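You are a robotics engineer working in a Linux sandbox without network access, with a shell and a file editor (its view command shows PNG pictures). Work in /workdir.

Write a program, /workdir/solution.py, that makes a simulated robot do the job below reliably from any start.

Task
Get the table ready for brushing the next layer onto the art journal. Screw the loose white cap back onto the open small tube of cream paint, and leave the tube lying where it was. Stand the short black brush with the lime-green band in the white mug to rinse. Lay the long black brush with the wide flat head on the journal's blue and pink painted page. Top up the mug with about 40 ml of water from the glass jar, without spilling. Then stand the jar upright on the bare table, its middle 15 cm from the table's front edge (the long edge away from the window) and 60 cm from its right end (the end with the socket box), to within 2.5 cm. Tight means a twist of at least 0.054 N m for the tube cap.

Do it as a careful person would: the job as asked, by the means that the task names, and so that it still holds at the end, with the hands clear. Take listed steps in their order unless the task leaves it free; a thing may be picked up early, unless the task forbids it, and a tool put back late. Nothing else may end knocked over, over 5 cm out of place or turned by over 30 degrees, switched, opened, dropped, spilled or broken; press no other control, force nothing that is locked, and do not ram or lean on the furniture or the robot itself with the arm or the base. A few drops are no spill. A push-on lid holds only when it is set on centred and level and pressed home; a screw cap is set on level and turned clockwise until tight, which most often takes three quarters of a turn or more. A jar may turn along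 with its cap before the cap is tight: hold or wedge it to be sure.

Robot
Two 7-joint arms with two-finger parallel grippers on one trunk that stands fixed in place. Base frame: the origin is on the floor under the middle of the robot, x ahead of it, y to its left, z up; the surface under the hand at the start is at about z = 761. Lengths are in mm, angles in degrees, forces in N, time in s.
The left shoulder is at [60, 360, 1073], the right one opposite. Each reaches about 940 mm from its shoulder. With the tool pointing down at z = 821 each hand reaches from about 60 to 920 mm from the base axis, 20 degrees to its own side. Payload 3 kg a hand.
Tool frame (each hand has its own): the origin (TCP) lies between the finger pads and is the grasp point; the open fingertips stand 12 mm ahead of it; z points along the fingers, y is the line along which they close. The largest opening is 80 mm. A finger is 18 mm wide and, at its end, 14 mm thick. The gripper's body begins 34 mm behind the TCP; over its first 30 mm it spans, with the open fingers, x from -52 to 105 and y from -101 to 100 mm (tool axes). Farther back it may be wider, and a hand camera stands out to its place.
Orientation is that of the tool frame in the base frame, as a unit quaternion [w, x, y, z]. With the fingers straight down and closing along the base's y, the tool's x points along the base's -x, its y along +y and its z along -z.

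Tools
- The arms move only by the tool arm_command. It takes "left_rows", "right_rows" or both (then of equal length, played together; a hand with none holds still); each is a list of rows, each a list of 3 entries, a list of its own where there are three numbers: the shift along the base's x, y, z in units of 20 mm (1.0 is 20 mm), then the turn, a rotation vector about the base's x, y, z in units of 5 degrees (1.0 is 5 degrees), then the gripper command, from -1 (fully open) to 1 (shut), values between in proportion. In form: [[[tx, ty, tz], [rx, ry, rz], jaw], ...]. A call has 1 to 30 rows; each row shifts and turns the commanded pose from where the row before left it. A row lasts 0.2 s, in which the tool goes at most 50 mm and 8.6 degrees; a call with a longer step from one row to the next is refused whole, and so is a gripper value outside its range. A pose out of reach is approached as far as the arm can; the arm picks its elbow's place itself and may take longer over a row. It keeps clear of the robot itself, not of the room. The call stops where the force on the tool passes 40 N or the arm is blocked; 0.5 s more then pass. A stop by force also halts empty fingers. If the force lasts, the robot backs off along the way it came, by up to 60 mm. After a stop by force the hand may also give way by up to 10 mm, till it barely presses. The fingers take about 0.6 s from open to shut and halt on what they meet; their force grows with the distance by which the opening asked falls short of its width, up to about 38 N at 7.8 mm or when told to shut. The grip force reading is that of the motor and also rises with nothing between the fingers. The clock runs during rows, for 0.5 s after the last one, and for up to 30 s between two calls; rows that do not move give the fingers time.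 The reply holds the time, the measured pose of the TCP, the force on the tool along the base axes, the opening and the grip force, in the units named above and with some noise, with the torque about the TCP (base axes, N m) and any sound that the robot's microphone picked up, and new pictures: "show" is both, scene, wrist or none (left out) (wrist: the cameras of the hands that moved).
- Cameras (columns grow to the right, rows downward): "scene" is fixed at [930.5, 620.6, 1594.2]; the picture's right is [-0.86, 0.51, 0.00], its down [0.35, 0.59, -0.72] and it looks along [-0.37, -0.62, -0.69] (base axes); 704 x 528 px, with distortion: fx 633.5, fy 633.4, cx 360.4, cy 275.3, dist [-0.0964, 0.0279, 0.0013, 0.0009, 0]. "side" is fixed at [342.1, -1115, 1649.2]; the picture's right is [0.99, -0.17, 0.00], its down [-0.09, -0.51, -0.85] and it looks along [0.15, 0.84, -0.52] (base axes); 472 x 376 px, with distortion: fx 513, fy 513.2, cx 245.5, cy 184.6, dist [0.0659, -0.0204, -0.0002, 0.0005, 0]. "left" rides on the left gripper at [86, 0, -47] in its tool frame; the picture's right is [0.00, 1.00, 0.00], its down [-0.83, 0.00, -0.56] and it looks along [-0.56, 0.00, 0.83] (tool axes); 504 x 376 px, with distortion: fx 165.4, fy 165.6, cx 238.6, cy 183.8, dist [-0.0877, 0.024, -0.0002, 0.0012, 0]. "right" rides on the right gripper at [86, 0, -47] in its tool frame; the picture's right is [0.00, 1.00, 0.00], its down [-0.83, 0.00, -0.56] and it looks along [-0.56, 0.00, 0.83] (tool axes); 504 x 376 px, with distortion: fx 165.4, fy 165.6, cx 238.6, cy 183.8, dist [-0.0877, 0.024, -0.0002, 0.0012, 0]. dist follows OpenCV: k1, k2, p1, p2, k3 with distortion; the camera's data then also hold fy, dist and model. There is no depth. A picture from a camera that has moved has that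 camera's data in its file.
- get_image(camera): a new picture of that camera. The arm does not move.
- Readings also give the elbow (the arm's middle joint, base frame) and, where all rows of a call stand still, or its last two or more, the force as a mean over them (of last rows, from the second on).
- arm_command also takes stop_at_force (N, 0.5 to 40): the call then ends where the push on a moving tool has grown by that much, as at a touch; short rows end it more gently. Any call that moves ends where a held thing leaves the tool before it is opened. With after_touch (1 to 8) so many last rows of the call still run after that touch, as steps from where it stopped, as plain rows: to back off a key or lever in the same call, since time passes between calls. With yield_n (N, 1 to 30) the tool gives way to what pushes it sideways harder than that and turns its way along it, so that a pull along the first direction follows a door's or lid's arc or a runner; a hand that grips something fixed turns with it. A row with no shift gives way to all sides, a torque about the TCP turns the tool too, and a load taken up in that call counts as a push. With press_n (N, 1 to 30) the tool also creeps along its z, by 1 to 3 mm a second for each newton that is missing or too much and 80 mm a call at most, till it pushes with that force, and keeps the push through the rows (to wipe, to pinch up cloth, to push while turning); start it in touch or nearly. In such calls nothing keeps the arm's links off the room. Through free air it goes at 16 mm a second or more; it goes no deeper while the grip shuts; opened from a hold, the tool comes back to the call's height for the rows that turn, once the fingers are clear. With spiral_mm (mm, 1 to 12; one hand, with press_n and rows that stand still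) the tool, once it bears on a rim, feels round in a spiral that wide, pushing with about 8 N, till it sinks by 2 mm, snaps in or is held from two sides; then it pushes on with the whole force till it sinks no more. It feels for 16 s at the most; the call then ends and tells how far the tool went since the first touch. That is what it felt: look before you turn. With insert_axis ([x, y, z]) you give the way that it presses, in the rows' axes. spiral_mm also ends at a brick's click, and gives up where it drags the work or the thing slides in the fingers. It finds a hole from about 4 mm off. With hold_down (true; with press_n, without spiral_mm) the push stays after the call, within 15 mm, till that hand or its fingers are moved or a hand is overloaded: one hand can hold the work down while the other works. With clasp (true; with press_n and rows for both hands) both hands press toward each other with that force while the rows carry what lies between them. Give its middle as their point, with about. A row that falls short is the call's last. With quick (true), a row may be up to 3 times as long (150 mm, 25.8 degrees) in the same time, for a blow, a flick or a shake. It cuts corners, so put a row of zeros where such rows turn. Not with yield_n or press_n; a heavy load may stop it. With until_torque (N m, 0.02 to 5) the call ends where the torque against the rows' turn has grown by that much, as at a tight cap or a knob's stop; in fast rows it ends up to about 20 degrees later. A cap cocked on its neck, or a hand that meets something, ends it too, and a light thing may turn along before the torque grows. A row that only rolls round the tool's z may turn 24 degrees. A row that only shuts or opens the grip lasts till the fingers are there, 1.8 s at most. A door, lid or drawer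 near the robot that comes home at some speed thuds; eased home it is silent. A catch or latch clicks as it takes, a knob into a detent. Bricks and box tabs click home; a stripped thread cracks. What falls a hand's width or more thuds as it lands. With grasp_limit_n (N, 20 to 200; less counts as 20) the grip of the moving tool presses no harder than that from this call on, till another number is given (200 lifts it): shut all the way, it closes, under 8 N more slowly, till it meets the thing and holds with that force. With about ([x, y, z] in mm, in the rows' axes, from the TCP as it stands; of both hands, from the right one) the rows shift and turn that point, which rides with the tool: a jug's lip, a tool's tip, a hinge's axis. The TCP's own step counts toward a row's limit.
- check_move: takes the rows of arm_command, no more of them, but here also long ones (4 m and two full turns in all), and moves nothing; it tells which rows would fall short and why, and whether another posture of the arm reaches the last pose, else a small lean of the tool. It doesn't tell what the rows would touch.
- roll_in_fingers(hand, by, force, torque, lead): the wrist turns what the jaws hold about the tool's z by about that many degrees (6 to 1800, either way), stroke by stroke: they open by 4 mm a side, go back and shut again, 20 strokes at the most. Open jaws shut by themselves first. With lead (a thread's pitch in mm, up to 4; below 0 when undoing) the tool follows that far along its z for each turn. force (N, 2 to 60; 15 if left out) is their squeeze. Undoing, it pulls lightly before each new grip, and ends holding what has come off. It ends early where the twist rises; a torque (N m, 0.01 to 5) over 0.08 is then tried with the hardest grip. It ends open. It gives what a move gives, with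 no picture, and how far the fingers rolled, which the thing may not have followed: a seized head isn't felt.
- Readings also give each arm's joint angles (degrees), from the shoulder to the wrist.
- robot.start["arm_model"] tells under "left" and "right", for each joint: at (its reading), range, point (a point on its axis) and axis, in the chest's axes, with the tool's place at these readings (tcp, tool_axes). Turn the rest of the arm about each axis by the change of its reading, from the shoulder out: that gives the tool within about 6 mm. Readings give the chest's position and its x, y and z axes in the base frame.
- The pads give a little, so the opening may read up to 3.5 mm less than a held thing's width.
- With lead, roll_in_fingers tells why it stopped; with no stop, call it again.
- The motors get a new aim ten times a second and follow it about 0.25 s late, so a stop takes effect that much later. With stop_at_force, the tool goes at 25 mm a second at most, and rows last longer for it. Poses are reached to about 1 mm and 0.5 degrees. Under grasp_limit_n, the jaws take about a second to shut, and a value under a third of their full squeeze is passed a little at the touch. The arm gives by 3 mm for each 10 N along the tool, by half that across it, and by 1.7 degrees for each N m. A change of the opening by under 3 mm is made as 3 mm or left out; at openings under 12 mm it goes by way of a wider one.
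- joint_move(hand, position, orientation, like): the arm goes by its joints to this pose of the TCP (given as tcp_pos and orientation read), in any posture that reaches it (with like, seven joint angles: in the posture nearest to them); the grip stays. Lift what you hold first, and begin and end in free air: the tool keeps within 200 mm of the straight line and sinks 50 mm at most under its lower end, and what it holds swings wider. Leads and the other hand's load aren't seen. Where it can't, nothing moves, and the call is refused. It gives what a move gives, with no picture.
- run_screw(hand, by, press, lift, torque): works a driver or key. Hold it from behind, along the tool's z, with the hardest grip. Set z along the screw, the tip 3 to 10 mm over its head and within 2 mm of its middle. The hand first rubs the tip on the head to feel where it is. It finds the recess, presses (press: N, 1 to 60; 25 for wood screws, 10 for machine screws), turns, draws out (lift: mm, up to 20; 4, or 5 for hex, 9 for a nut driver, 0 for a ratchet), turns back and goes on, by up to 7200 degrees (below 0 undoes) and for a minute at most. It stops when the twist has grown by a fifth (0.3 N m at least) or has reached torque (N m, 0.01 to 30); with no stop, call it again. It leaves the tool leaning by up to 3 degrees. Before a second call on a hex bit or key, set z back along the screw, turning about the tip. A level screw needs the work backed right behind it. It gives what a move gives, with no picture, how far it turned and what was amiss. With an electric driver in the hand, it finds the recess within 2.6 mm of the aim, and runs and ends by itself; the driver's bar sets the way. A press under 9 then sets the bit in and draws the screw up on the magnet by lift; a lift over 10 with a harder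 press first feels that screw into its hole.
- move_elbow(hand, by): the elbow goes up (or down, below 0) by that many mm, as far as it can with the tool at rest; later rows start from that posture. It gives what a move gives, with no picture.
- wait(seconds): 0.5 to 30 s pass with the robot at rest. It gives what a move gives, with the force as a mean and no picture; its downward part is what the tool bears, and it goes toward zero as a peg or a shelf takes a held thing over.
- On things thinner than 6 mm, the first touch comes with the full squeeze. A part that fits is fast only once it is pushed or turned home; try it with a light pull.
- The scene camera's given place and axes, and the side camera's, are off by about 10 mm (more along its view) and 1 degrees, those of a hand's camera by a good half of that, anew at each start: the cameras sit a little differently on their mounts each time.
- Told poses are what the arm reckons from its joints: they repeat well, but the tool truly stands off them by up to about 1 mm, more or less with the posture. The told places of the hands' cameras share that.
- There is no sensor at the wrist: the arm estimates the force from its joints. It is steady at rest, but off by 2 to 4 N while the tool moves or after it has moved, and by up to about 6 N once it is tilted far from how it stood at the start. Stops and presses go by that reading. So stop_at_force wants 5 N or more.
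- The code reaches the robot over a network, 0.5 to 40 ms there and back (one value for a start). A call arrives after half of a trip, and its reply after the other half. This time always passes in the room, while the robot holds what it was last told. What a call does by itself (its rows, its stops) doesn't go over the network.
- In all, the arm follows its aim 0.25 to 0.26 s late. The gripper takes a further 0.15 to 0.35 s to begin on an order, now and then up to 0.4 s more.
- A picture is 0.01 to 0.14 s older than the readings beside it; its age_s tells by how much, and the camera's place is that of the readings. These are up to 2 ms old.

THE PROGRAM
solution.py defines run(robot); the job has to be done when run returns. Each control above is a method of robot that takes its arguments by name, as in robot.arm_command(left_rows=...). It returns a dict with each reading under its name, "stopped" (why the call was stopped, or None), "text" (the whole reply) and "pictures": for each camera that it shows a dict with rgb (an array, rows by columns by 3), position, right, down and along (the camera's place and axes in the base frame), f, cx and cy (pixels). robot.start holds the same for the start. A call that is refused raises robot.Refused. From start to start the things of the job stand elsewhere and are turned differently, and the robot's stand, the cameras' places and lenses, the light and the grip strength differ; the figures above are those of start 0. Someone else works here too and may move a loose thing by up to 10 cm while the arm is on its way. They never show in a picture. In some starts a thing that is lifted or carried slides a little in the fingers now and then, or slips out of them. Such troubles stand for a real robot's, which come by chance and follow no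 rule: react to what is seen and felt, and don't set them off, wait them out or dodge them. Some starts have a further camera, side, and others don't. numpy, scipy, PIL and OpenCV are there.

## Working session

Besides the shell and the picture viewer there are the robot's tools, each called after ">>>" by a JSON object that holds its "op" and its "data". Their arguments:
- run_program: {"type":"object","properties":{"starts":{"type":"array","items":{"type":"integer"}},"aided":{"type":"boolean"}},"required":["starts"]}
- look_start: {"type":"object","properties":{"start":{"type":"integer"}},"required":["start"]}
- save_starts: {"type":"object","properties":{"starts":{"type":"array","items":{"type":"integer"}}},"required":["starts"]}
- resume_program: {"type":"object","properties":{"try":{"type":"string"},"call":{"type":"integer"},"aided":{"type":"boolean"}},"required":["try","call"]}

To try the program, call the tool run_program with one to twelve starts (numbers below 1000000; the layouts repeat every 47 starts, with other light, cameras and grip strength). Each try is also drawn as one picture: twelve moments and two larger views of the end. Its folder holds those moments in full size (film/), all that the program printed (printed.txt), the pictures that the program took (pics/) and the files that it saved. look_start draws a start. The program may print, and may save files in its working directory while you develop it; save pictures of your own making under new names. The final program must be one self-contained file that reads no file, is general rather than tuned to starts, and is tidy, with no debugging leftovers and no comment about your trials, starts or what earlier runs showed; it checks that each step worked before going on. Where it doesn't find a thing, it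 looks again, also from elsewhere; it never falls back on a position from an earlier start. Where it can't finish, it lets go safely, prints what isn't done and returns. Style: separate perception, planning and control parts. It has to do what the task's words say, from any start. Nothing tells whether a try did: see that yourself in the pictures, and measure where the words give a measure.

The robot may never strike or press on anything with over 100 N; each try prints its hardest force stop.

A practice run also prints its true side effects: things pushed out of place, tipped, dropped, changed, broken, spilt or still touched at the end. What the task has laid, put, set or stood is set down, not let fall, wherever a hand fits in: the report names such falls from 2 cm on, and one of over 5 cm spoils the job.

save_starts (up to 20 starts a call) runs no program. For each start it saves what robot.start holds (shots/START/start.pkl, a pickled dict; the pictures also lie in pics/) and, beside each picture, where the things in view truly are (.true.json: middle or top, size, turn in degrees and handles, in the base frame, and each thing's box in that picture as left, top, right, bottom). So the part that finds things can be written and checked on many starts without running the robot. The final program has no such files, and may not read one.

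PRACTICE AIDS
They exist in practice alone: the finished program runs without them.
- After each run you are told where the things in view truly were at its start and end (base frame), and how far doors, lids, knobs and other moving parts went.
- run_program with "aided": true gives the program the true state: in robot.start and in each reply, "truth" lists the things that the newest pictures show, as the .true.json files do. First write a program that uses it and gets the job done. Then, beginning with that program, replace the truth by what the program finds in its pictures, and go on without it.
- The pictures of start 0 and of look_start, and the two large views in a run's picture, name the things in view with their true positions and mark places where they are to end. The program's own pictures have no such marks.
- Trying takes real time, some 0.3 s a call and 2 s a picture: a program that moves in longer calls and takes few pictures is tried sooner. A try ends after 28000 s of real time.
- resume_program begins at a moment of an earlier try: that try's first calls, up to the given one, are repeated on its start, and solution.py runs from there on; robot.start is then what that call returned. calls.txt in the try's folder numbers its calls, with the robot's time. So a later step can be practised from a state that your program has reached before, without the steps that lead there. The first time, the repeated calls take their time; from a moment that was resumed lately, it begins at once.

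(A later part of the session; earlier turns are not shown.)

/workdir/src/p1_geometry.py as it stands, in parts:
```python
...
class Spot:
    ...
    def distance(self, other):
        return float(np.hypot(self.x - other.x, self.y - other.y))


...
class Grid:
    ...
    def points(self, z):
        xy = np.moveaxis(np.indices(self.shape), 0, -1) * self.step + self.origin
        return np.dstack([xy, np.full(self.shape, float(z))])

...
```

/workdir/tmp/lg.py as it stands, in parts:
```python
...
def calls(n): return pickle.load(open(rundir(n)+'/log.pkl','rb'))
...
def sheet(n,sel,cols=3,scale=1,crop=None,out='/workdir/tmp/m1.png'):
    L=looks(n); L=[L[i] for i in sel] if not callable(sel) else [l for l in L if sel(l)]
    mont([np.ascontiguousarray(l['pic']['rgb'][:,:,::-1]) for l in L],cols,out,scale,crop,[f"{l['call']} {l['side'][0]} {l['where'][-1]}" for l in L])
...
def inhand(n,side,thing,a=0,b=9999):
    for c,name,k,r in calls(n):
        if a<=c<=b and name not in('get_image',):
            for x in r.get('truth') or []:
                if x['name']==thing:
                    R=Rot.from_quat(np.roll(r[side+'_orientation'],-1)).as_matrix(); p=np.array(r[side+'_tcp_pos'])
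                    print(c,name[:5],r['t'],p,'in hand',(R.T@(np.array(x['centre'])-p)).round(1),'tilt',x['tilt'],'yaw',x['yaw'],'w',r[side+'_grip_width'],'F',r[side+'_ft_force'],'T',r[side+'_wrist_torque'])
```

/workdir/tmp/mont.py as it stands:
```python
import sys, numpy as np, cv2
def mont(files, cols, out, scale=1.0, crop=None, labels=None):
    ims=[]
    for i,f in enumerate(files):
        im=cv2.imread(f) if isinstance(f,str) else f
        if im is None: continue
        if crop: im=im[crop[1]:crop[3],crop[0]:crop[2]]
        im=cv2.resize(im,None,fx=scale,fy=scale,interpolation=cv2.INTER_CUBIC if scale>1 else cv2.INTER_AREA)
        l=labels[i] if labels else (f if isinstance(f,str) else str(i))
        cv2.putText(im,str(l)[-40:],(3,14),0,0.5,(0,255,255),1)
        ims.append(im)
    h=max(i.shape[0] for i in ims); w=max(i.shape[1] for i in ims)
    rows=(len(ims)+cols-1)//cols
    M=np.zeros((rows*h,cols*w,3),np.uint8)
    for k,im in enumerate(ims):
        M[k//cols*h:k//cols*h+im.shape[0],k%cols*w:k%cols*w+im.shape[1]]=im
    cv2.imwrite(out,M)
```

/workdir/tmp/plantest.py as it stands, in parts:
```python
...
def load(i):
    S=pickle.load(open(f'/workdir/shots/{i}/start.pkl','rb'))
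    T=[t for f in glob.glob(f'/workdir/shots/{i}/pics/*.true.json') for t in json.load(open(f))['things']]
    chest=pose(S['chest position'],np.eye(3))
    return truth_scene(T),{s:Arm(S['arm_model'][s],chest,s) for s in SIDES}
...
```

>>> {"op": "run_program", "data": {"starts": [1,2,3,4], "aided": true}}

```text
start 1: the program ran to its end; ended at 408 s after 242 calls; force stops 0; side effects: none; picture: runs/013_start1/film.png
truly, at the start (base frame, mm): small cream paint tube middle [480.0, 130.0, 772.0], turned -90.0 degrees; lime-banded brush middle [688.0, -21.0, 766.0], turned 1.0 degrees; rinsing mug middle [910.0, -97.0, 810.0], turned 40.0 degrees; wide flat brush middle [602.0, -293.0, 767.0], turned 15.0 degrees; art journal middle [717.0, 72.0, 766.0], turned -89.0 degrees; water jar middle [866.0, -231.0, 825.0], turned -159.0 degrees; table front top [395.0, 50.0, 760.0], turned -90.0 degrees; clip lever middle [720.0, 151.0, 777.0], turned to -1.5 degrees (shut -31.0, open 30.0); large pink paint tube middle [732.0, 237.0, 774.0], turned -82.0 degrees; bulldog clip middle [719.0, 160.0, 769.0], turned -89.0 degrees; large peach paint tube middle [736.0, 290.0, 774.0], turned -90.0 degrees; pink grid ruler middle [574.0, 179.0, 762.0], turned -91.0 degrees; tube cap middle [793.0, 208.0, 779.0], turned 100.0 degrees; ribbon offcut middle [623.0, 321.0, 762.0], its own corners [[605.0, 338.0, 762.0], [629.0, 299.0, 762.0], [641.0, 304.0, 762.0], [618.0, 343.0, 762.0]], 100% lying open; nozzle cap middle [824.0, 250.0, 783.0], turned -82.0 degrees; painted page middle [717.0, 72.0, 771.0], turned to -0.0 degrees (shut 0.0, open 180.0)
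truly, at the end (base frame, mm): small cream paint tube middle [480.0, 129.0, 772.0], turned -90.0 degrees; lime-banded brush middle [933.0, -93.0, 843.0], turned -124.0 degrees; rinsing mug middle [910.0, -97.0, 810.0], turned 40.0 degrees; wide flat brush middle [709.0, 69.0, 777.0], turned 28.0 degrees; art journal middle [717.0, 73.0, 766.0], turned -89.0 degrees; water jar middle [415.0, -198.0, 824.0], turned -63.0 degrees; table front top [395.0, 50.0, 760.0], turned -90.0 degrees; white canvas board middle [612.0, 580.0, 761.0], turned -87.0 degrees
truly, parts that move: clip lever turns from -31 (shut) to 30 (open) degrees: -1.5 at the start, -31 to -1.2 on the way, -31 at the end; painted page turns from 0 (shut) to 180 (open) degrees: -0 at the start, -0 to -0 on the way, -0 at the end; cream paint dab slides from 0 (shut) to 1 (open) mm: -0 at the start, -0 to -0 on the way, -0 at the end; lime-banded brush bristles turns from -45 (shut) to 45 (open) degrees: 0.1 at the start, -4.4 to 0.1 on the way, -0.4 at the end; peach paint dab slides from 0 (shut) to 1 (open) mm: -0 at the start, -0 to -0 on the way, -0 at the end; pink paint dab slides from 0 (shut) to 1 (open) mm: -0 at the start, -0 to -0 on the way, -0 at the end; wide flat brush bristles turns from -45 (shut) to 45 (open) degrees: 0.1 at the start, 0.1 to 0.1 on the way, 0.1 at the end; red paint dab slides from 0 (shut) to 1 (open) mm: -0 at the start, -0 to -0 on the way, -0 at the end
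cap in hand [1.2 0.2 5.4]
neck [476.  58. 959.] [476.3  58.2 958.8] 1
  STOP 99 roll_in_fingers the twist at the wrist rose to the torque asked for
cap gap 8.2 7.0 sank 2.9 the twist at the wrist rose to the torque asked for ['t: 181.2', 'fingers rolled: 451.0', 'strokes: 5', 'stopped: the twist at the wrist rose to the torque asked for']
tube down 0.3
short brush right [152.  12. 180.   0.   0.] gap 8.6 [-0.  1.  0.]
short brush right [152.  12. 180.   0.   0.] gap 0.9 [-0.  1.  0.]
width 5.3
stand 60.0 24.0 1.3 5.3
  MOVED lime-banded brush [926.0, -100.0, 855.0] -118.0 -> [933.0, -93.0, 843.0] -124.0 call 151 hands [-576.  630.  256.] [ 4. 17. 60.]
standing [933.0, -93.0, 843.0] -124.0 53 planned [ 925. -102.  850.]
long brush right [110.   0.   0.   0.   0.] gap 0.3 [-0.  0.  0.]
width 10.6
laid 0.3 10.6
pour right 199 [56.5 62.  69.  75.  75.  75.  75.  75.  75.  68.  61.  56.5] None
set 4.8
poured 0
cpu 19

start 2: the program ran to its end; ended at 418 s after 246 calls; force stops 0; side effects: none; picture: runs/013_start2/film.png
truly, at the start (base frame, mm): small cream paint tube middle [430.0, 130.0, 772.0], turned -90.0 degrees; lime-banded brush middle [638.0, -21.0, 766.0], turned 1.0 degrees; rinsing mug middle [874.0, -20.0, 810.0], turned -89.0 degrees; wide flat brush middle [534.0, -258.0, 767.0], turned 52.0 degrees; art journal middle [667.0, 72.0, 766.0], turned -89.0 degrees; water jar middle [689.0, -269.0, 825.0], turned 54.0 degrees; table front top [345.0, 50.0, 760.0], turned -90.0 degrees; clip lever middle [670.0, 151.0, 777.0], turned to -1.5 degrees (shut -31.0, open 30.0); bulldog clip middle [669.0, 160.0, 769.0], turned -89.0 degrees; painted page middle [667.0, 73.0, 771.0], turned to -0.0 degrees (shut 0.0, open 180.0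); large pink paint tube middle [682.0, 237.0, 774.0], turned -82.0 degrees; tube cap middle [743.0, 208.0, 779.0], turned 100.0 degrees; pink grid ruler middle [524.0, 179.0, 762.0], turned -91.0 degrees; large peach paint tube middle [686.0, 290.0, 774.0], turned -90.0 degrees; nozzle cap middle [774.0, 251.0, 783.0], turned -82.0 degrees; small red paint tube middle [808.0, 220.0, 770.0], turned 100.0 degrees
truly, at the end (base frame, mm): small cream paint tube middle [431.0, 130.0, 772.0], turned -90.0 degrees; lime-banded brush middle [877.0, -25.0, 843.0], turned 179.0 degrees; rinsing mug middle [873.0, -22.0, 810.0], turned -89.0 degrees; wide flat brush middle [659.0, 67.0, 777.0], turned 27.0 degrees; art journal middle [667.0, 72.0, 766.0], turned -89.0 degrees; water jar middle [356.0, -233.0, 824.0], turned -2.0 degrees; table front top [345.0, 50.0, 760.0], turned -90.0 degrees; white canvas board middle [562.0, 580.0, 761.0], turned -87.0 degrees
truly, parts that move: clip lever turns from -31 (shut) to 30 (open) degrees: -1.5 at the start, -31 to -1.5 on the way, -31 at the end; painted page turns from 0 (shut) to 180 (open) degrees: -0 at the start, -0 to -0 on the way, -0 at the end; lime-banded brush bristles turns from -45 (shut) to 45 (open) degrees: 0.1 at the start, -0.5 to 0.1 on the way, -0.4 at the end; wide flat brush bristles turns from -45 (shut) to 45 (open) degrees: 0.1 at the start, 0.1 to 0.1 on the way, 0.1 at the end; cream paint dab slides from 0 (shut) to 1 (open) mm: -0 at the start, -0 to -0 on the way, -0 at the end; peach paint dab slides from 0 (shut) to 1 (open) mm: -0 at the start, -0 to -0 on the way, -0 at the end; pink paint dab slides from 0 (shut) to 1 (open) mm: -0 at the start, -0 to -0 on the way, -0 at the end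; red paint dab slides from 0 (shut) to 1 (open) mm: -0 at the start, -0 to -0 on the way, -0 at the end
cap in hand [ 0.  -0.2  4.7]
neck [426.  58. 958.] [426.6  57.9 958.5] 0
  STOP 99 roll_in_fingers the twist at the wrist rose to the torque asked for
cap gap 9.4 8.3 sank 2.9 the twist at the wrist rose to the torque asked for ['t: 177.8', 'fingers rolled: 462.0', 'strokes: 5', 'stopped: the twist at the wrist rose to the torque asked for']
tube down 0.7
short brush right [152.   0.   0.   0.   0.] gap 8.2 [-0.  1.  0.]
short brush right [152.   0.   0.   0.   0.] gap 1.4 [-0.  1.  0.]
width 4.6
stand 0.0 31.0 0.0 4.6
standing [878.0, -22.0, 843.0] 179.0 53 planned [876. -20. 846.]
long brush right [110.   0.   0.   0.   0.] gap 0.7 [-0.  0.  0.]
width 10.9
laid 1.0 10.9
pour left 199 [56.5 62.  69.  75.  75.  75.  75.  75.  75.  68.  61.  56.5] None
set 10.9
  MOVED water jar [360.0, -216.0, 830.0] -3.0 -> [356.0, -233.0, 824.0] -2.0 call 238 hands [ 5. 17. 60.] [ -10. -314.  281.]
poured 0
cpu 27

start 3: the program ran to its end; ended at 242 s after 135 calls; force stops 0; side effects: lime brush was dropped, not set down; picture: runs/013_start3/film.png
truly, at the start (base frame, mm): small cream paint tube middle [430.0, 180.0, 772.0], turned -90.0 degrees; lime-banded brush middle [791.0, -189.0, 766.0], turned 97.0 degrees; rinsing mug middle [911.0, 21.0, 810.0], turned -87.0 degrees; wide flat brush middle [613.0, -136.0, 767.0], turned 6.0 degrees; art journal middle [667.0, 122.0, 766.0], turned -89.0 degrees; water jar middle [908.0, -140.0, 825.0], turned 104.0 degrees; table front top [345.0, 100.0, 760.0], turned -90.0 degrees; pink grid ruler middle [524.0, 229.0, 762.0], turned -91.0 degrees; clip lever middle [670.0, 201.0, 777.0], turned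 to -1.5 degrees (shut -31.0, open 30.0); bulldog clip middle [669.0, 210.0, 769.0], turned -89.0 degrees; large pink paint tube middle [682.0, 287.0, 774.0], turned -82.0 degrees; heat tool switch middle [736.0, -371.0, 816.0], slid to 0.0 (shut 0.0, open 12.0); ribbon offcut middle [573.0, 371.0, 762.0], its own corners [[555.0, 388.0, 762.0], [579.0, 349.0, 762.0], [591.0, 355.0, 762.0], [568.0, 393.0, 762.0]], 100% lying open; large peach paint tube middle [686.0, 340.0, 774.0], turned -90.0 degrees; tube cap middle [743.0, 258.0, 779.0], turned 100.0 degrees; painted page middle [667.0, 122.0, 771.0], turned to -0.0 degrees (shut 0.0, open 180.0)
truly, at the end (base frame, mm): small cream paint tube middle [431.0, 180.0, 772.0], turned -89.0 degrees; lime-banded brush middle [747.0, -166.0, 765.0], turned 169.0 degrees; rinsing mug middle [911.0, 21.0, 810.0], turned -87.0 degrees; wide flat brush middle [613.0, -136.0, 767.0], turned 6.0 degrees; art journal middle [667.0, 122.0, 766.0], turned -89.0 degrees; water jar middle [908.0, -140.0, 825.0], turned 104.0 degrees; table front top [345.0, 100.0, 760.0], turned -90.0 degrees; wide flat brush bristles middle [727.0, -123.0, 766.0], turned to 0.1 degrees (shut -45.0, open 45.0); lime-banded brush bristles middle [661.0, -149.0, 766.0], turned to 0.1 degrees (shut -45.0, open 45.0); heat tool switch middle [736.0, -371.0, 816.0], slid to 0.0 (shut 0.0, open 12.0); red paint dab middle [663.0, -71.0, 765.0], slid to -0.0 (shut 0.0, open 1.0); heat tool middle [742.0, -371.0, 786.0], turned 2.0 degrees; pink paint dab middle [636.0, -71.0, 765.0], slid to -0.0 (shut 0.0, open 1.0); paint palette middle [659.0, -56.0, 762.0], turned -92.0 degrees; peach paint dab middle [615.0, -68.0, 765.0], slid to -0.0 (shut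 0.0, open 1.0); cream paint dab middle [589.0, -62.0, 765.0], slid to -0.0 (shut 0.0, open 1.0)
truly, parts that move: clip lever turns from -31 (shut) to 30 (open) degrees: -1.5 at the start, -1.5 to -1.5 on the way, -1.5 at the end; heat tool switch slides from 0 (shut) to 12 (open) mm: 0 at the start, 0 to 0 on the way, 0 at the end; painted page turns from 0 (shut) to 180 (open) degrees: -0 at the start, -0 to -0 on the way, -0 at the end; cream paint dab slides from 0 (shut) to 1 (open) mm: -0 at the start, -0 to -0 on the way, -0 at the end; peach paint dab slides from 0 (shut) to 1 (open) mm: -0 at the start, -0 to -0 on the way, -0 at the end; pink paint dab slides from 0 (shut) to 1 (open) mm: -0 at the start, -0 to -0 on the way, -0 at the end; red paint dab slides from 0 (shut) to 1 (open) mm: -0 at the start, -0 to -0 on the way, -0 at the end; wide flat brush bristles turns from -45 (shut) to 45 (open) degrees: 0.1 at the start, 0.1 to 0.1 on the way, 0.1 at the end
cap in hand [0.5 0.2 6. ]
neck [426.  59. 959.] [426.1  58.5 959.7] 0
  STOP 99 roll_in_fingers the twist at the wrist rose to the torque asked for
cap gap 9.3 7.8 sank 1.9 the twist at the wrist rose to the torque asked for ['t: 181.0', 'fingers rolled: 462.0', 'strokes: 5', 'stopped: the twist at the wrist rose to the torque asked for']
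tube down 0.5
short brush right [152.  12. 180.   0.   0.] gap 0.1 [-0. -0.  0.]
width 5.4
  SOUND 135 heard: thud
  STOP 135 joint_move stopped (right hand): the held thing left the tool; the commanded pose is now the measured one
not done: stand_short_brush stopped (right hand): the held thing left the tool; the commanded pose is now the measured one
cpu 5

start 4: the program ran to its end; ended at 411 s after 240 calls; force stops 0; side effects: none; picture: runs/013_start4/film.png
truly, at the start (base frame, mm): small cream paint tube middle [430.0, 180.0, 772.0], turned -90.0 degrees; lime-banded brush middle [638.0, 29.0, 766.0], turned 1.0 degrees; rinsing mug middle [882.0, 26.0, 810.0], turned 77.0 degrees; wide flat brush middle [872.0, -191.0, 767.0], turned 162.0 degrees; art journal middle [667.0, 122.0, 766.0], turned -89.0 degrees; water jar middle [638.0, -153.0, 825.0], turned 85.0 degrees; table front top [345.0, 100.0, 760.0], turned -90.0 degrees; pink grid ruler middle [524.0, 229.0, 762.0], turned -91.0 degrees; clip lever middle [670.0, 201.0, 777.0], turned to -1.5 degrees (shut -31.0, open 30.0); bulldog clip middle [669.0, 210.0, 769.0], turned -89.0 degrees; ribbon offcut middle [573.0, 371.0, 762.0], its own corners [[555.0, 388.0, 762.0], [579.0, 349.0, 762.0], [591.0, 355.0, 762.0], [568.0, 393.0, 762.0]], 100% lying open; painted page middle [667.0, 122.0, 771.0], turned to -0.0 degrees (shut 0.0, open 180.0); large pink paint tube middle [682.0, 287.0, 774.0], turned -82.0 degrees; tube cap middle [400.0, 40.0, 769.0], turned -90.0 degrees; large peach paint tube middle [686.0, 340.0, 774.0], turned -90.0 degrees; tube cap middle [743.0, 258.0, 779.0], turned 100.0 degrees
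truly, at the end (base frame, mm): small cream paint tube middle [430.0, 180.0, 772.0], turned -90.0 degrees; lime-banded brush middle [910.0, -2.0, 843.0], turned 126.0 degrees; rinsing mug middle [879.0, 19.0, 810.0], turned 76.0 degrees; wide flat brush middle [674.0, 126.0, 777.0], turned -152.0 degrees; art journal middle [667.0, 122.0, 766.0], turned -89.0 degrees; water jar middle [375.0, -190.0, 824.0], turned 52.0 degrees; table front top [345.0, 100.0, 760.0], turned -90.0 degrees; white canvas board middle [562.0, 630.0, 761.0], turned -87.0 degrees; ribbon offcut middle [573.0, 371.0, 762.0], its own corners [[555.0, 388.0, 762.0], [579.0, 349.0, 762.0], [591.0, 355.0, 762.0], [568.0, 393.0, 762.0]], 100% lying open
truly, parts that move: clip lever turns from -31 (shut) to 30 (open) degrees: -1.5 at the start, -31 to -1.4 on the way, -31 at the end; painted page turns from 0 (shut) to 180 (open) degrees: -0 at the start, -0 to -0 on the way, -0 at the end; cream paint dab slides from 0 (shut) to 1 (open) mm: -0 at the start, -0 to -0 on the way, -0 at the end; lime-banded brush bristles turns from -45 (shut) to 45 (open) degrees: 0.1 at the start, -10.7 to 0.1 on the way, -0.5 at the end; peach paint dab slides from 0 (shut) to 1 (open) mm: -0 at the start, -0 to -0 on the way, -0 at the end; pink paint dab slides from 0 (shut) to 1 (open) mm: -0 at the start, -0 to -0 on the way, -0 at the end; red paint dab slides from 0 (shut) to 1 (open) mm: -0 at the start, -0 to -0 on the way, -0 at the end; heat tool switch slides from 0 (shut) to 12 (open) mm: 0 at the start, 0 to 0 on the way, 0 at the end
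cap in hand [ 0.6 -0.5  5.1]
neck [426.  59. 959.] [426.   59.3 958.6] 0
  STOP 96 roll_in_fingers the twist at the wrist rose to the torque asked for
cap gap 8.6 7.8 sank 2.8 the twist at the wrist rose to the torque asked for ['t: 180.3', 'fingers rolled: 451.0', 'strokes: 5', 'stopped: the twist at the wrist rose to the torque asked for']
tube down 0.2
short brush right [152.   0.   0.   0.   0.] gap 8.7 [-0.  1.  0.]
short brush right [152.   0.   0.   0.   0.] gap 2.1 [-0.  1.  0.]
width 5.5
stand 300.0 31.0 -0.1 5.5
standing [912.0, 2.0, 846.0] 123.0 59 planned [907.   6. 846.]
long brush right [110. -12.   0.   0.   0.] gap 0.3 [ 0.  0. -0.]
width 11.0
laid 0.7 11.0
pour left 199 [56.5 62.  69.  75.  75.  75.  75.  75.  75.  68.  61.  56.5] None
set 11.8
  MOVED water jar [369.0, -169.0, 830.0] 52.0 -> [375.0, -190.0, 824.0] 52.0 call 232 hands [-4. 18. 61.] [ -19. -361.  281.]
poured 0
cpu 13
```

```bash
cd /workdir/tmp; python -c "
from lg import *
import re
for n,s in (('13_1','right'),('13_2','left'),('13_4','left')):
    C=calls(n); a=[c for c,name,k,r in C if 55<r.get(s+'_grip_width',0)<68 and c>150]
    print(n,[r[s+'_grip_force'] for c,_,_,r in C if c==a[0]])
    inhand(n,s,'water jar',a[0]-1,a[-1])
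inhand('13_3','right','lime-banded brush',128,136)
" | grep -v wait | cut -c1-150
```

```text
13_1 [34.4]
206 arm_c 351.0 [ 865.1 -231.6  885.1] in hand [48.6  0.2 35.4] tilt 0 yaw -159.0 w 60.8 F [1.2, 1.3, 5.0] T [-0.19, 0.34, 0.16]
209 arm_c 354.5 [ 865.1 -231.3  901.4] in hand [49.   0.3 35.3] tilt 0 yaw -159.0 w 60.8 F [1.4, -0.6, 0.0] T [0.2, 0.35, 0.15]
212 arm_c 358.6 [ 877.  -187.   994.2] in hand [48.8 -0.2 35.2] tilt 0 yaw -152.0 w 60.8 F [-0.1, 0.3, -1.8] T [-0.1, 0.18, 0.03]
215 arm_c 362.9 [ 913.9 -167.1  941.6] in hand [48.2  0.3 35.1] tilt 25 yaw -132.0 w 60.8 F [-0.7, -0.8, 0.4] T [0.16, 0.22, 0.22]
218 arm_c 368.1 [ 930.7 -143.2  911.7] in hand [47.8 -0.1 35.3] tilt 56 yaw -123.0 w 60.8 F [-0.5, -0.9, -0.5] T [0.48, 0.24, 0.1]
219 arm_c 369.0 [ 929.6 -144.3  910.8] in hand [47.5  0.5 35.6] tilt 57 yaw -124.0 w 60.8 F [-0.2, -0.8, -1.2] T [0.54, 0.23, 0.11]
220 arm_c 369.7 [ 929.5 -144.5  911.3] in hand [47.9  0.  35.9] tilt 56 yaw -123.0 w 60.8 F [-1.0, -0.5, -0.5] T [0.47, 0.21, 0.11]
221 arm_c 370.4 [ 930.7 -143.5  911.3] in hand [48.6  0.5 35.7] tilt 57 yaw -124.0 w 60.8 F [-0.5, -0.7, -1.0] T [0.44, 0.22, 0.15]
224 arm_c 374.2 [ 929.5 -144.   911.7] in hand [47.9 -0.4 35.9] tilt 57 yaw -123.0 w 60.8 F [-1.3, 0.3, -2.5] T [0.21, 0.07, 0.11]
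227 arm_c 381.5 [ 877.5 -187.2  994.2] in hand [48.3 -0.2 36. ] tilt 0 yaw -152.0 w 60.8 F [-0.5, 1.0, 0.0] T [-0.08, 0.29, 0.03]
228 arm_c 388.4 [ 413.8 -199.4  976.2] in hand [48.4 -0.1 35.8] tilt 0 yaw -63.0 w 60.8 F [-2.0, 2.2, -1.4] T [-0.22, -0.07, 0.06]
229 arm_c 389.9 [ 414.3 -199.2  904.3] in hand [48.7 -0.5 35.6] tilt 0 yaw -63.0 w 60.8 F [-1.3, 0.7, -2.4] T [-0.24, -0.11, 0.04]
232 arm_c 391.8 [ 414.4 -199.6  897.4] in hand [47.9  0.  35.2] tilt 1 yaw -63.0 w 60.8 F [-2.2, 2.0, -1.0] T [-0.34, -0.15, 0.11]
233 arm_c 394.7 [ 415.2 -200.4  884.3] in hand [47.9 -0.1 35.1] tilt 1 yaw -63.0 w 60.8 F [-2.1, -0.3, -0.8] T [-0.16, -0.37, 0.08]
13_2 [0.1]
151 arm_c 270.5 [ 350.3  530.1 1111.1] in hand [ -45.2 -865.7  289.1] tilt 0 yaw 54.0 w 65.8 F [0.0, 1.1, -2.4] T [-0.03, -0.26, 0.16]
152 arm_c 272.4 [ 350.4  530.1 1111. ] in hand [ -45.1 -865.7  289. ] tilt 0 yaw 54.0 w 65.8 F [-0.1, 1.2, -2.4] T [-0.03, -0.25, 0.16]
155 arm_c 274.9 [ 350.3  530.1 1111.1] in hand [ -45.2 -865.7  289.1] tilt 0 yaw 54.0 w 65.8 F [0.4, 0.9, -3.0] T [-0.08, -0.08, 0.06]
158 arm_c 282.9 [ 350.3  530.  1111.1] in hand [ -45.2 -865.7  289.1] tilt 0 yaw 54.0 w 65.8 F [0.1, 0.2, -1.6] T [-0.02, -0.11, -0.02]
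159 joint 286.6 [ 350.3  530.1 1111.1] in hand [ -45.2 -865.7  289.1] tilt 0 yaw 54.0 w 65.8 F [-1.3, 0.7, -1.1] T [-0.13, -0.14, -0.04]
160 arm_c 288.0 [ 350.3  530.1 1111.1] in hand [ -45.2 -865.7  289.1] tilt 0 yaw 54.0 w 65.8 F [-1.5, 0.6, -1.0] T [-0.11, -0.15, -0.04]
161 arm_c 289.9 [ 350.1  530.2 1111.2] in hand [ -45.3 -865.9  289.2] tilt 0 yaw 54.0 w 65.8 F [-2.0, -0.1, -1.8] T [0.0, -0.2, 0.0]
164 arm_c 292.4 [ 350.3  530.1 1111.1] in hand [ -45.2 -865.7  289.1] tilt 0 yaw 54.0 w 65.8 F [-1.1, 0.2, -1.2] T [0.08, -0.02, 0.02]
167 arm_c 294.3 [ 350.3  529.9 1111.2] in hand [ -45.3 -865.6  289.2] tilt 0 yaw 54.0 w 65.8 F [-1.0, 0.0, -1.3] T [0.14, 0.02, 0.04]
168 arm_c 295.0 [ 350.3  530.1 1111.1] in hand [ -45.2 -865.7  289.1] tilt 0 yaw 54.0 w 65.8 F [-1.0, 0.1, -1.2] T [0.07, 0.02, -0.02]
169 arm_c 295.7 [ 350.3  530.  1111.1] in hand [ -45.2 -865.7  289.1] tilt 0 yaw 54.0 w 65.8 F [-0.7, -0.2, -0.7] T [0.02, 0.04, 0.03]
170 arm_c 299.1 [ 350.3  530.1 1111.1] in hand [ -45.2 -865.7  289.1] tilt 0 yaw 54.0 w 65.8 F [-0.7, -0.4, -1.5] T [-0.05, -0.01, 0.05]
171 arm_c 300.6 [ 350.3  530.1 1111.1] in hand [ -45.2 -865.7  289.1] tilt 0 yaw 54.0 w 65.8 F [-0.7, -0.4, -1.4] T [-0.03, 0.0, 0.05]
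172 arm_c 302.3 [ 350.3  530.1 1111.1] in hand [ -45.2 -865.7  289.1] tilt 0 yaw 54.0 w 65.8 F [-0.1, -0.2, -1.1] T [-0.07, 0.04, -0.02]
175 arm_c 306.2 [ 350.4  530.1 1111. ] in hand [ -45.1 -865.7  289. ] tilt 0 yaw 54.0 w 65.8 F [-0.4, 0.2, -1.8] T [-0.02, -0.19, -0.05]
176 joint 309.3 [ 350.3  530.1 1111.1] in hand [ -45.2 -865.7  289.1] tilt 0 yaw 54.0 w 65.8 F [-0.2, 0.1, -2.1] T [-0.1, -0.12, 0.07]
177 arm_c 311.8 [ 350.4  530.1 1111. ] in hand [ -45.1 -865.7  289. ] tilt 0 yaw 54.0 w 65.8 F [0.0, 0.8, -1.7] T [-0.13, -0.02, 0.06]
180 arm_c 314.9 [ 350.3  530.1 1111.1] in hand [ -45.2 -865.7  289.1] tilt 0 yaw 54.0 w 65.8 F [0.1, 1.2, -1.7] T [-0.2, 0.02, 0.09]
181 arm_c 317.8 [ 350.4  530.  1111.1] in hand [ -45.1 -865.6  289.1] tilt 0 yaw 54.0 w 65.8 F [0.0, 1.2, -1.6] T [-0.21, 0.01, 0.11]
182 arm_c 319.4 [ 350.3  530.1 1111.1] in hand [ -45.2 -865.7  289.1] tilt 0 yaw 54.0 w 65.8 F [0.0, 1.2, -1.7] T [-0.21, 0.02, 0.1]
183 arm_c 320.3 [ 350.5  530.1 1111. ] in hand [ -45.  -865.7  289. ] tilt 0 yaw 54.0 w 65.8 F [0.2, 1.5, -1.7] T [-0.25, 0.03, 0.07]
186 arm_c 327.9 [ 350.4  530.1 1111. ] in hand [ -45.1 -865.7  289. ] tilt 0 yaw 54.0 w 65.8 F [0.3, 1.8, -2.1] T [-0.24, 0.1, 0.14]
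187 joint 330.7 [ 350.4  530.1 1111. ] in hand [ -45.1 -865.7  289. ] tilt 0 yaw 54.0 w 65.8 F [0.0, 0.8, -0.8] T [-0.17, 0.01, -0.05]
188 joint 333.7 [ 555.7 -134.4 1091.3] in hand [-14.   -0.6 326.5] tilt 0 yaw 54.0 w 65.8 F [1.5, -0.3, -1.8] T [-0.13, -0.11, 0.01]
189 arm_c 335.8 [ 555.3 -135.5 1091.2] in hand [-13.7   0.4 326.1] tilt 0 yaw 54.0 w 79.7 F [0.9, -0.2, -1.6] T [-0.09, -0.12, 0.05]
190 arm_c 337.9 [ 663.6 -243.1  955.4] in hand [ 85.8  -0.5 104.7] tilt 0 yaw 54.0 w 79.7 F [3.3, -1.6, 0.1] T [-0.16, -0.08, -0.18]
193 arm_c 339.6 [ 670.2 -250.9  929.1] in hand [70.6  0.5 80.9] tilt 0 yaw 54.0 w 79.7 F [2.4, -0.7, -0.4] T [-0.02, 0.09, -0.02]
196 arm_c 345.8 [ 555.  -135.4 1090.8] in hand [-13.3   1.4 326. ] tilt 0 yaw 54.0 w 79.7 F [0.1, -0.4, -2.4] T [0.02, -0.17, 0.04]
197 joint 347.9 [ 555.2 -135.4 1091.3] in hand [-12.6  -0.5 326.4] tilt 0 yaw 54.0 w 79.7 F [1.6, -0.3, -2.1] T [-0.11, -0.1, 0.0]
198 arm_c 349.0 [ 555.1 -135.3 1091.3] in hand [-12.8  -0.5 326.4] tilt 0 yaw 54.0 w 79.7 F [1.6, 0.1, -2.3] T [-0.13, -0.11, 0.0]
199 arm_c 351.2 [ 669.9 -250.5  927.1] in hand [68.2  0.8 80.5] tilt 0 yaw 54.0 w 79.7 F [1.8, -0.4, -1.2] T [0.0, -0.16, -0.13]
202 arm_c 353.8 [ 688.9 -268.5  910.3] in hand [69.5  0.1 49.4] tilt 0 yaw 54.0 w 79.7 F [2.0, -0.1, -1.7] T [-0.28, -0.05, 0.05]
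203 arm_c 354.5 [ 688.2 -268.7  910.3] in hand [69.4 -0.4 49.6] tilt 0 yaw 54.0 w 79.7 F [2.6, -0.8, -1.0] T [0.04, 0.02, 0.07]
204 arm_c 355.2 [ 688.3 -267.8  911.6] in hand [70.1 -0.1 50.8] tilt 0 yaw 54.0 w 79.7 F [2.6, -1.5, -1.2] T [0.02, -0.11, 0.1]
205 arm_c 357.1 [ 688.2 -268.8  888.4] in hand [51.5  0.7 37. ] tilt 0 yaw 54.0 w 79.7 F [2.3, -0.4, -0.3] T [0.04, -0.09, -0.02]
206 arm_c 358.0 [ 688.  -267.7  886.4] in hand [49.5 -0.4 36.3] tilt 0 yaw 54.0 w 79.7 F [1.9, -0.9, -0.8] T [-0.13, -0.04, -0.02]
209 arm_c 360.7 [ 688.1 -267.5  886.7] in hand [49.7 -0.3 36.6] tilt 0 yaw 54.0 w 60.0 F [2.9, -0.7, 1.5] T [-0.1, 0.08, -0.11]
212 arm_c 363.3 [ 688.7 -268.6  900. ] in hand [50.   0.2 36.7] tilt 1 yaw 55.0 w 60.0 F [2.5, -0.8, -6.7] T [0.05, -0.09, -0.16]
215 arm_c 370.8 [861.2  45.7 993.8] in hand [49.5 -0.4 37. ] tilt 0 yaw 45.0 w 60.0 F [1.5, -0.3, -5.2] T [-0.13, -0.03, 0.06]
216 arm_c 371.7 [872.9  66.9 993. ] in hand [50.   0.3 36.7] tilt 0 yaw 44.0 w 60.0 F [2.1, -1.2, -5.0] T [-0.04, 0.11, 0.03]
219 arm_c 375.4 [866.9  35.9 942.1] in hand [49.4 -0.2 36.3] tilt 25 yaw 41.0 w 60.0 F [1.3, 0.8, -5.2] T [-0.41, 0.04, 0.15]
222 arm_c 380.0 [862.7  15.5 912.6] in hand [49.3  0.5 37.6] tilt 56 yaw 27.0 w 60.0 F [0.6, 1.0, -4.9] T [-0.33, -0.14, -0.21]
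223 arm_c 380.7 [863.2  14.7 910.4] in hand [49.2 -0.1 37.2] tilt 56 yaw 28.0 w 60.0 F [0.5, 1.0, -5.2] T [-0.25, -0.2, -0.15]
224 arm_c 381.4 [863.4  15.4 911. ] in hand [49.1  0.5 37.6] tilt 57 yaw 27.0 w 60.0 F [0.1, 0.4, -4.4] T [-0.3, -0.13, 0.05]
225 arm_c 382.1 [863.5  14.6 911.1] in hand [49.   0.7 37.4] tilt 56 yaw 27.0 w 60.0 F [0.8, 0.3, -5.4] T [-0.35, -0.22, -0.03]
228 arm_c 385.8 [862.9  15.4 912.5] in hand [39.   0.8 49.7] tilt 46 yaw 32.0 w 59.5 F [1.3, 3.3, -4.1] T [-0.11, -0.37, -0.18]
231 arm_c 392.2 [873.8  66.8 993.3] in hand [38.5  0.2 50.3] tilt 17 yaw 46.0 w 59.5 F [2.7, -1.8, -6.6] T [-0.13, 0.05, 0.0]
232 arm_c 398.9 [ 419.6 -169.6  999.2] in hand [38.7 -0.3 49.7] tilt 16 yaw 2.0 w 59.5 F [2.1, -0.9, -4.5] T [0.07, 0.15, -0.03]
233 arm_c 401.6 [ 365.6 -198.8  905. ] in hand [39.8  0.2 49.5] tilt 16 yaw -3.0 w 59.5 F [1.5, 0.4, -3.1] T [0.02, 0.03, 0.02]
236 arm_c 403.5 [ 365.6 -199.2  897.1] in hand [39.9 -0.1 49.4] tilt 16 yaw -3.0 w 59.5 F [1.6, -0.4, -4.7] T [-0.12, 0.26, 0.06]
237 arm_c 405.8 [ 364.6 -198.9  890.4] in hand [39.2 -0.1 49.3] tilt 15 yaw -3.0 w 59.5 F [1.6, -0.3, -3.7] T [-0.09, 0.24, 0.01]
13_4 [0.0]
150 arm_c 271.6 [ 350.5  529.9 1110.5] in hand [ -37.9 -739.7  286.2] tilt 0 yaw 85.0 w 65.8 F [0.2, 0.1, 1.4] T [0.01, 0.08, -0.06]
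153 arm_c 276.8 [ 350.7  529.7 1110.5] in hand [ -37.8 -739.5  286.2] tilt 0 yaw 85.0 w 65.8 F [1.0, 0.5, 1.3] T [-0.04, 0.28, -0.11]
154 joint 278.9 [ 350.4  529.8 1110.6] in hand [ -38.  -739.7  286.3] tilt 0 yaw 85.0 w 65.8 F [-0.2, -0.6, 1.7] T [0.08, -0.03, -0.21]
155 arm_c 280.3 [ 350.4  529.9 1110.6] in hand [ -38.  -739.8  286.3] tilt 0 yaw 85.0 w 65.8 F [-0.3, -0.6, 1.9] T [0.08, -0.04, -0.21]
156 arm_c 282.2 [ 350.2  529.9 1110.6] in hand [ -38.2 -739.8  286.3] tilt 0 yaw 85.0 w 65.8 F [1.4, -2.1, 2.1] T [0.18, 0.16, -0.13]
159 arm_c 285.0 [ 350.4  529.8 1110.7] in hand [ -38.  -739.7  286.4] tilt 0 yaw 85.0 w 65.8 F [1.0, -2.9, 3.2] T [0.18, 0.15, -0.14]
162 arm_c 287.0 [ 350.3  529.9 1110.6] in hand [ -38.1 -739.8  286.3] tilt 0 yaw 85.0 w 65.8 F [0.7, -2.0, 2.9] T [0.08, 0.12, -0.16]
163 arm_c 287.8 [ 350.5  529.9 1110.6] in hand [ -37.9 -739.7  286.3] tilt 0 yaw 85.0 w 65.8 F [0.7, -2.1, 2.5] T [0.09, 0.12, -0.16]
164 arm_c 288.5 [ 350.4  529.9 1110.6] in hand [ -38.  -739.8  286.3] tilt 0 yaw 85.0 w 65.8 F [0.7, -2.0, 2.6] T [0.08, 0.11, -0.15]
165 arm_c 291.9 [ 350.4  529.9 1110.6] in hand [ -38.  -739.8  286.3] tilt 0 yaw 85.0 w 65.8 F [0.8, -2.0, 2.8] T [0.07, 0.13, -0.15]
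166 arm_c 293.6 [ 350.5  529.9 1110.6] in hand [ -37.9 -739.7  286.3] tilt 0 yaw 85.0 w 65.8 F [0.7, -1.9, 2.8] T [0.07, 0.12, -0.15]
167 arm_c 295.4 [ 350.4  529.9 1110.6] in hand [ -38.  -739.8  286.3] tilt 0 yaw 85.0 w 65.8 F [0.9, -2.3, 2.8] T [0.11, 0.14, -0.15]
170 arm_c 299.8 [ 350.4  529.8 1110.6] in hand [ -38.  -739.7  286.3] tilt 0 yaw 85.0 w 65.8 F [-0.3, -0.1, 2.7] T [0.04, 0.12, -0.06]
171 joint 302.7 [ 350.6  529.8 1110.6] in hand [ -37.9 -739.6  286.3] tilt 0 yaw 85.0 w 65.8 F [0.1, -2.3, 3.1] T [0.27, 0.09, -0.06]
172 arm_c 305.1 [ 350.2  529.8 1110.7] in hand [ -38.2 -739.7  286.4] tilt 0 yaw 85.0 w 65.8 F [0.9, -2.0, 0.8] T [0.12, 0.13, -0.19]
175 arm_c 308.3 [ 350.4  529.9 1110.6] in hand [ -38.  -739.8  286.3] tilt 0 yaw 85.0 w 65.8 F [0.9, -1.5, 0.6] T [0.13, 0.16, -0.17]
176 arm_c 311.3 [ 350.4  529.9 1110.6] in hand [ -38.  -739.8  286.3] tilt 0 yaw 85.0 w 65.8 F [1.1, -1.5, 0.7] T [0.13, 0.16, -0.17]
177 arm_c 312.6 [ 350.4  529.9 1110.6] in hand [ -38.  -739.8  286.3] tilt 0 yaw 85.0 w 65.8 F [1.1, -1.7, 0.7] T [0.15, 0.17, -0.17]
178 arm_c 313.6 [ 350.5  529.9 1110.6] in hand [ -37.9 -739.7  286.3] tilt 0 yaw 85.0 w 65.8 F [0.9, -1.6, 0.6] T [0.14, 0.15, -0.17]
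181 arm_c 318.5 [ 350.6  529.7 1110.6] in hand [ -37.9 -739.5  286.3] tilt 0 yaw 85.0 w 65.8 F [0.1, 0.3, 1.2] T [-0.11, -0.01, -0.21]
182 joint 322.7 [ 350.5  529.8 1110.6] in hand [ -38.  -739.6  286.3] tilt 0 yaw 85.0 w 65.8 F [-2.1, -2.0, 1.1] T [0.09, -0.18, -0.08]
183 joint 326.1 [ 583.4 -105.5 1090.5] in hand [ 83.4   0.4 262.2] tilt 0 yaw 85.0 w 65.8 F [-0.2, 1.7, 1.4] T [-0.19, 0.08, -0.35]
184 arm_c 327.7 [ 583.6 -105.1 1090.5] in hand [ 8.400e+01 -2.000e-01  2.621e+02] tilt 0 yaw 85.0 w 79.7 F [-0.6, 1.0, 0.8] T [-0.16, 0.05, -0.29]
185 arm_c 329.9 [ 611.  -128.5  956.7] in hand [ 8.74e+01 -1.00e-01  1.05e+02] tilt 0 yaw 85.0 w 79.7 F [-1.5, 0.4, 1.6] T [-0.02, 0.02, -0.18]
188 arm_c 331.8 [ 618.4 -135.9  928.5] in hand [69.8  0.5 80.7] tilt 0 yaw 85.0 w 79.7 F [-0.4, -1.2, 1.6] T [0.13, -0.03, -0.1]
191 arm_c 336.4 [ 583.3 -104.  1089.9] in hand [ 82.8  -0.9 262.1] tilt 0 yaw 85.0 w 79.7 F [-1.4, -0.3, 0.2] T [-0.12, -0.11, -0.19]
192 joint 337.2 [ 584.  -104.6 1090.7] in hand [ 84.   -0.9 262.3] tilt 0 yaw 85.0 w 79.7 F [-1.5, 0.1, 2.3] T [-0.1, -0.1, -0.18]
193 arm_c 338.4 [ 583.9 -104.7 1090.8] in hand [ 84.   -0.7 262.4] tilt 0 yaw 85.0 w 79.7 F [-1.6, 0.0, 1.9] T [-0.11, -0.12, -0.18]
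194 arm_c 341.1 [ 618.4 -135.8  927.3] in hand [68.6  0.3 80.2] tilt 0 yaw 85.0 w 79.7 F [0.3, 1.1, 2.3] T [-0.13, 0.04, -0.53]
197 arm_c 343.7 [ 637.7 -151.8  910.2] in hand [69.4 -0.4 49.4] tilt 0 yaw 85.0 w 79.7 F [-2.0, 2.3, 1.4] T [-0.22, -0.1, -0.42]
198 arm_c 344.5 [ 636.4 -152.7  910.7] in hand [69.7  0.3 49.9] tilt 0 yaw 85.0 w 79.7 F [-1.8, 0.6, 2.7] T [-0.03, -0.05, -0.19]
199 arm_c 345.2 [ 637.4 -152.1  911. ] in hand [69.5 -0.1 50.6] tilt 0 yaw 85.0 w 79.7 F [-0.7, 0.2, 2.0] T [-0.13, -0.04, -0.29]
200 arm_c 347.2 [ 637.8 -152.3  889.3] in hand [52.5 -0.2 37.2] tilt 0 yaw 85.0 w 79.7 F [-0.3, 1.2, 3.6] T [0.0, 0.03, -0.24]
201 arm_c 348.7 [ 637.8 -152.2  886.1] in hand [49.8 -0.1 35.4] tilt 0 yaw 85.0 w 79.7 F [0.3, 0.4, 1.5] T [-0.07, 0.04, -0.38]
204 arm_c 351.9 [ 637.5 -152.5  885.9] in hand [49.5 -0.1 35.5] tilt 0 yaw 85.0 w 60.0 F [2.0, -1.4, 1.6] T [0.12, 0.16, -0.26]
207 arm_c 354.5 [ 637.2 -151.6  899.6] in hand [49.9  0.1 36.2] tilt 0 yaw 86.0 w 59.8 F [-1.3, 1.9, -2.8] T [-0.15, -0.01, -0.39]
210 arm_c 361.9 [863.6 102.9 995.2] in hand [50.6 -0.2 36.2] tilt 1 yaw 105.0 w 59.8 F [-0.8, 0.0, -1.2] T [0.05, 0.07, -0.3]
213 arm_c 366.5 [896.4  80.1 941. ] in hand [49.5 -0.3 36.1] tilt 25 yaw 82.0 w 59.8 F [0.3, -0.5, -2.5] T [-0.12, 0.09, -0.17]
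216 arm_c 371.7 [909.6  56.4 911.7] in hand [45.8  0.3 42. ] tilt 51 yaw 56.0 w 59.6 F [-1.2, 0.4, -2.0] T [-0.23, 0.2, -0.21]
217 arm_c 372.5 [910.9  57.1 911.4] in hand [42.3  0.3 47.5] tilt 48 yaw 57.0 w 59.5 F [-1.7, 1.9, 0.0] T [-0.13, -0.14, -0.19]
218 arm_c 373.2 [911.1  54.9 911.8] in hand [41.7  0.3 46.8] tilt 48 yaw 56.0 w 59.5 F [-0.1, 1.3, 1.1] T [-0.05, -0.11, -0.02]
219 arm_c 374.1 [910.4  55.5 911.4] in hand [41.9  0.8 47.8] tilt 48 yaw 57.0 w 59.5 F [0.8, 0.7, 1.4] T [-0.14, -0.12, -0.02]
222 arm_c 378.7 [910.9  55.9 910.1] in hand [38.2  0.  50.8] tilt 44 yaw 57.0 w 59.4 F [0.4, -1.7, -4.0] T [-0.08, 0.02, -0.13]
225 arm_c 386.2 [863.9 104.1 994.5] in hand [38.7 -0.1 50.1] tilt 18 yaw 105.0 w 59.4 F [-0.6, -1.6, -2.5] T [0.24, 0.01, -0.05]
226 arm_c 393.8 [ 387.  -138.7 1000. ] in hand [39.1 -0.6 50.5] tilt 19 yaw 55.0 w 59.4 F [1.4, -0.1, -2.5] T [0.17, 0.16, -0.42]
227 arm_c 396.3 [ 362.9 -151.2  905. ] in hand [39.  -0.2 50.8] tilt 19 yaw 53.0 w 59.4 F [1.2, 1.2, -2.7] T [0.08, 0.28, -0.36]
230 arm_c 398.4 [ 363.9 -150.5  897.2] in hand [39.1  0.2 50.9] tilt 18 yaw 52.0 w 59.4 F [0.5, 0.1, -1.1] T [0.18, 0.15, -0.29]
231 arm_c 400.5 [ 364.5 -150.6  891.2] in hand [39.1 -0.2 50.7] tilt 18 yaw 52.0 w 59.4 F [0.7, -0.8, -0.9] T [0.21, 0.13, -0.26]
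128 arm_c 228.7 [ 798.6 -248.2  792. ] in hand [53.  -0.3 37.8] tilt 1 yaw 97.0 w 22.4 F [-0.7, 0.4, 1.3] T [-0.27, -0.24, 0.04]
129 arm_c 232.0 [ 798.5 -247.9  775.5] in hand [56.1  0.2 21.6] tilt 1 yaw 97.0 w 22.4 F [-0.7, 0.3, 0.5] T [-0.23, -0.08, 0.07]
130 arm_c 233.7 [ 798.4 -247.9  775.7] in hand [56.   0.2 21.9] tilt 1 yaw 97.0 w 5.4 F [-0.7, -0.4, 0.6] T [-0.11, -0.19, 0.08]
131 arm_c 235.4 [ 798.1 -247.8  815.3] in hand [55.8  0.  22.3] tilt 1 yaw 97.0 w 5.4 F [-1.3, -0.1, 0.3] T [-0.18, -0.16, -0.06]
134 arm_c 239.7 [ 752.9 -254.4 1091.4] in hand [55.6 -0.1 22.1] tilt 6 yaw 97.0 w 5.4 F [-1.1, -0.4, -1.0] T [-0.14, -0.19, 0.04]
135 joint 241.9 [ 751.9 -179.9 1069.9] in hand [ 59.8  53.9 294.4] tilt 131 yaw 169.0 w 0.0 F [-1.6, -0.1, 0.6] T [-0.12, -0.3, 0.11]
```

```bash
cd /workdir; export OMP_NUM_THREADS=1 OPENBLAS_NUM_THREADS=1; cat > tmp/t1.py <<'EOF'
exec(open('/workdir/tmp/plantest.py').read().split("if __name__")[0])
np.set_printoptions(suppress=True,linewidth=200)
sc,arms=load(0)
for a in arms.values(): print(np.degrees(a.low).round(),np.degrees(a.high).round())
print(a.points.round(),a.axes.round(2),a.tool.round(2))
for i in range(34):
    sc,arms=load(i); m,j=sc.things['mug'],sc.things['jar']
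    print(i,f"mug {m.x:.0f},{m.y:.0f} h{m.yaw:.0f} jar {j.x:.0f},{j.y:.0f} d{m.distance(j):.0f} goal {sc.jar_goal.x},{sc.jar_goal.y}",end=' | ' if i%2==0 else '\n')
EOF
python tmp/t1.py; cd tmp; python -c "
from lg import *
sheet('13_2',[-6,-5,-4,-3],2)"
```

```text
[-164.  -99. -164.    6. -164.  -33. -209.] [164.  99. 164. 174. 164. 179. 119.]
[-164.  -99. -164.    6. -164.  -33. -209.] [164.  99. 164. 174. 164. 179. 119.]
[[  60. -360. 1073.]
 [  60. -360. 1073.]
 [ 117. -351. 1384.]
 [ 196. -332. 1369.]
 [ 576. -238. 1333.]
 [ 576. -238. 1333.]
 [ 661. -216. 1226.]] [[ 0.    0.    1.  ]
 [-0.16  0.99  0.  ]
 [ 0.18  0.03  0.98]
 [-0.24  0.97  0.02]
 [ 0.93  0.23 -0.3 ]
 [-0.24  0.97 -0.  ]
 [ 0.   -0.   -1.  ]] [[  -1.     0.     0.   661. ]
 [   0.     1.    -0.  -216.4]
 [  -0.    -0.    -1.  1125.8]
 [   0.     0.     0.     1. ]]
0 mug 899,92 h80 jar 872,-33 d128 goal 365,-150 | 1 mug 921,-110 h130 jar 866,-231 d133 goal 415,-200
2 mug 858,-20 h1 jar 689,-269 d300 goal 365,-200 | 3 mug 895,20 h3 jar 908,-140 d161 goal 365,-150
4 mug 898,22 h167 jar 638,-153 d314 goal 365,-150 | 5 mug 928,38 h175 jar 843,-72 d139 goal 365,-150
6 mug 867,-92 h-10 jar 673,-259 d256 goal 415,-250 | 7 mug 909,-14 h182 jar 943,-128 d118 goal 415,-150
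8 mug 899,-112 h109 jar 772,-284 d214 goal 365,-200 | 9 mug 867,-42 h-10 jar 940,-167 d145 goal 415,-200
10 mug 867,-42 h-10 jar 952,-262 d236 goal 415,-200 | 11 mug 915,-8 h-89 jar 818,-267 d277 goal 365,-250
12 mug 927,-102 h80 jar 831,-275 d198 goal 365,-250 | 13 mug 876,-32 h245 jar 884,-241 d209 goal 415,-150
14 mug 882,42 h253 jar 854,-111 d155 goal 365,-150 | 15 mug 817,8 h-10 jar 935,-212 d250 goal 365,-150
16 mug 817,108 h-10 jar 888,-105 d224 goal 365,-50 | 17 mug 817,-42 h-10 jar 865,-161 d128 goal 365,-200
18 mug 867,-92 h-10 jar 867,-190 d98 goal 415,-250 | 19 mug 843,18 h90 jar 918,-114 d152 goal 365,-150
20 mug 930,41 h183 jar 817,-90 d173 goal 365,-150 | 21 mug 817,8 h-10 jar 805,-147 d155 goal 365,-150
22 mug 867,8 h-10 jar 869,-191 d199 goal 415,-150 | 23 mug 889,-86 h211 jar 767,-226 d186 goal 365,-150
24 mug 911,-45 h116 jar 879,-167 d126 goal 415,-200 | 25 mug 868,17 h27 jar 945,-138 d172 goal 365,-150
26 mug 912,-139 h101 jar 730,-318 d255 goal 415,-250 | 27 mug 852,30 h-19 jar 924,-115 d162 goal 365,-150
28 mug 867,-92 h-10 jar 867,-190 d98 goal 415,-250 | 29 mug 817,-42 h-10 jar 817,-140 d98 goal 365,-200
30 mug 702,20 h180 jar 823,-12 d125 goal 365,50 | 31 mug 967,-159 h137 jar 696,-280 d297 goal 415,-200
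32 mug 817,8 h-10 jar 912,-210 d238 goal 365,-150 | 33 mug 867,-42 h-10 jar 867,-140 d98 goal 415,-200
```

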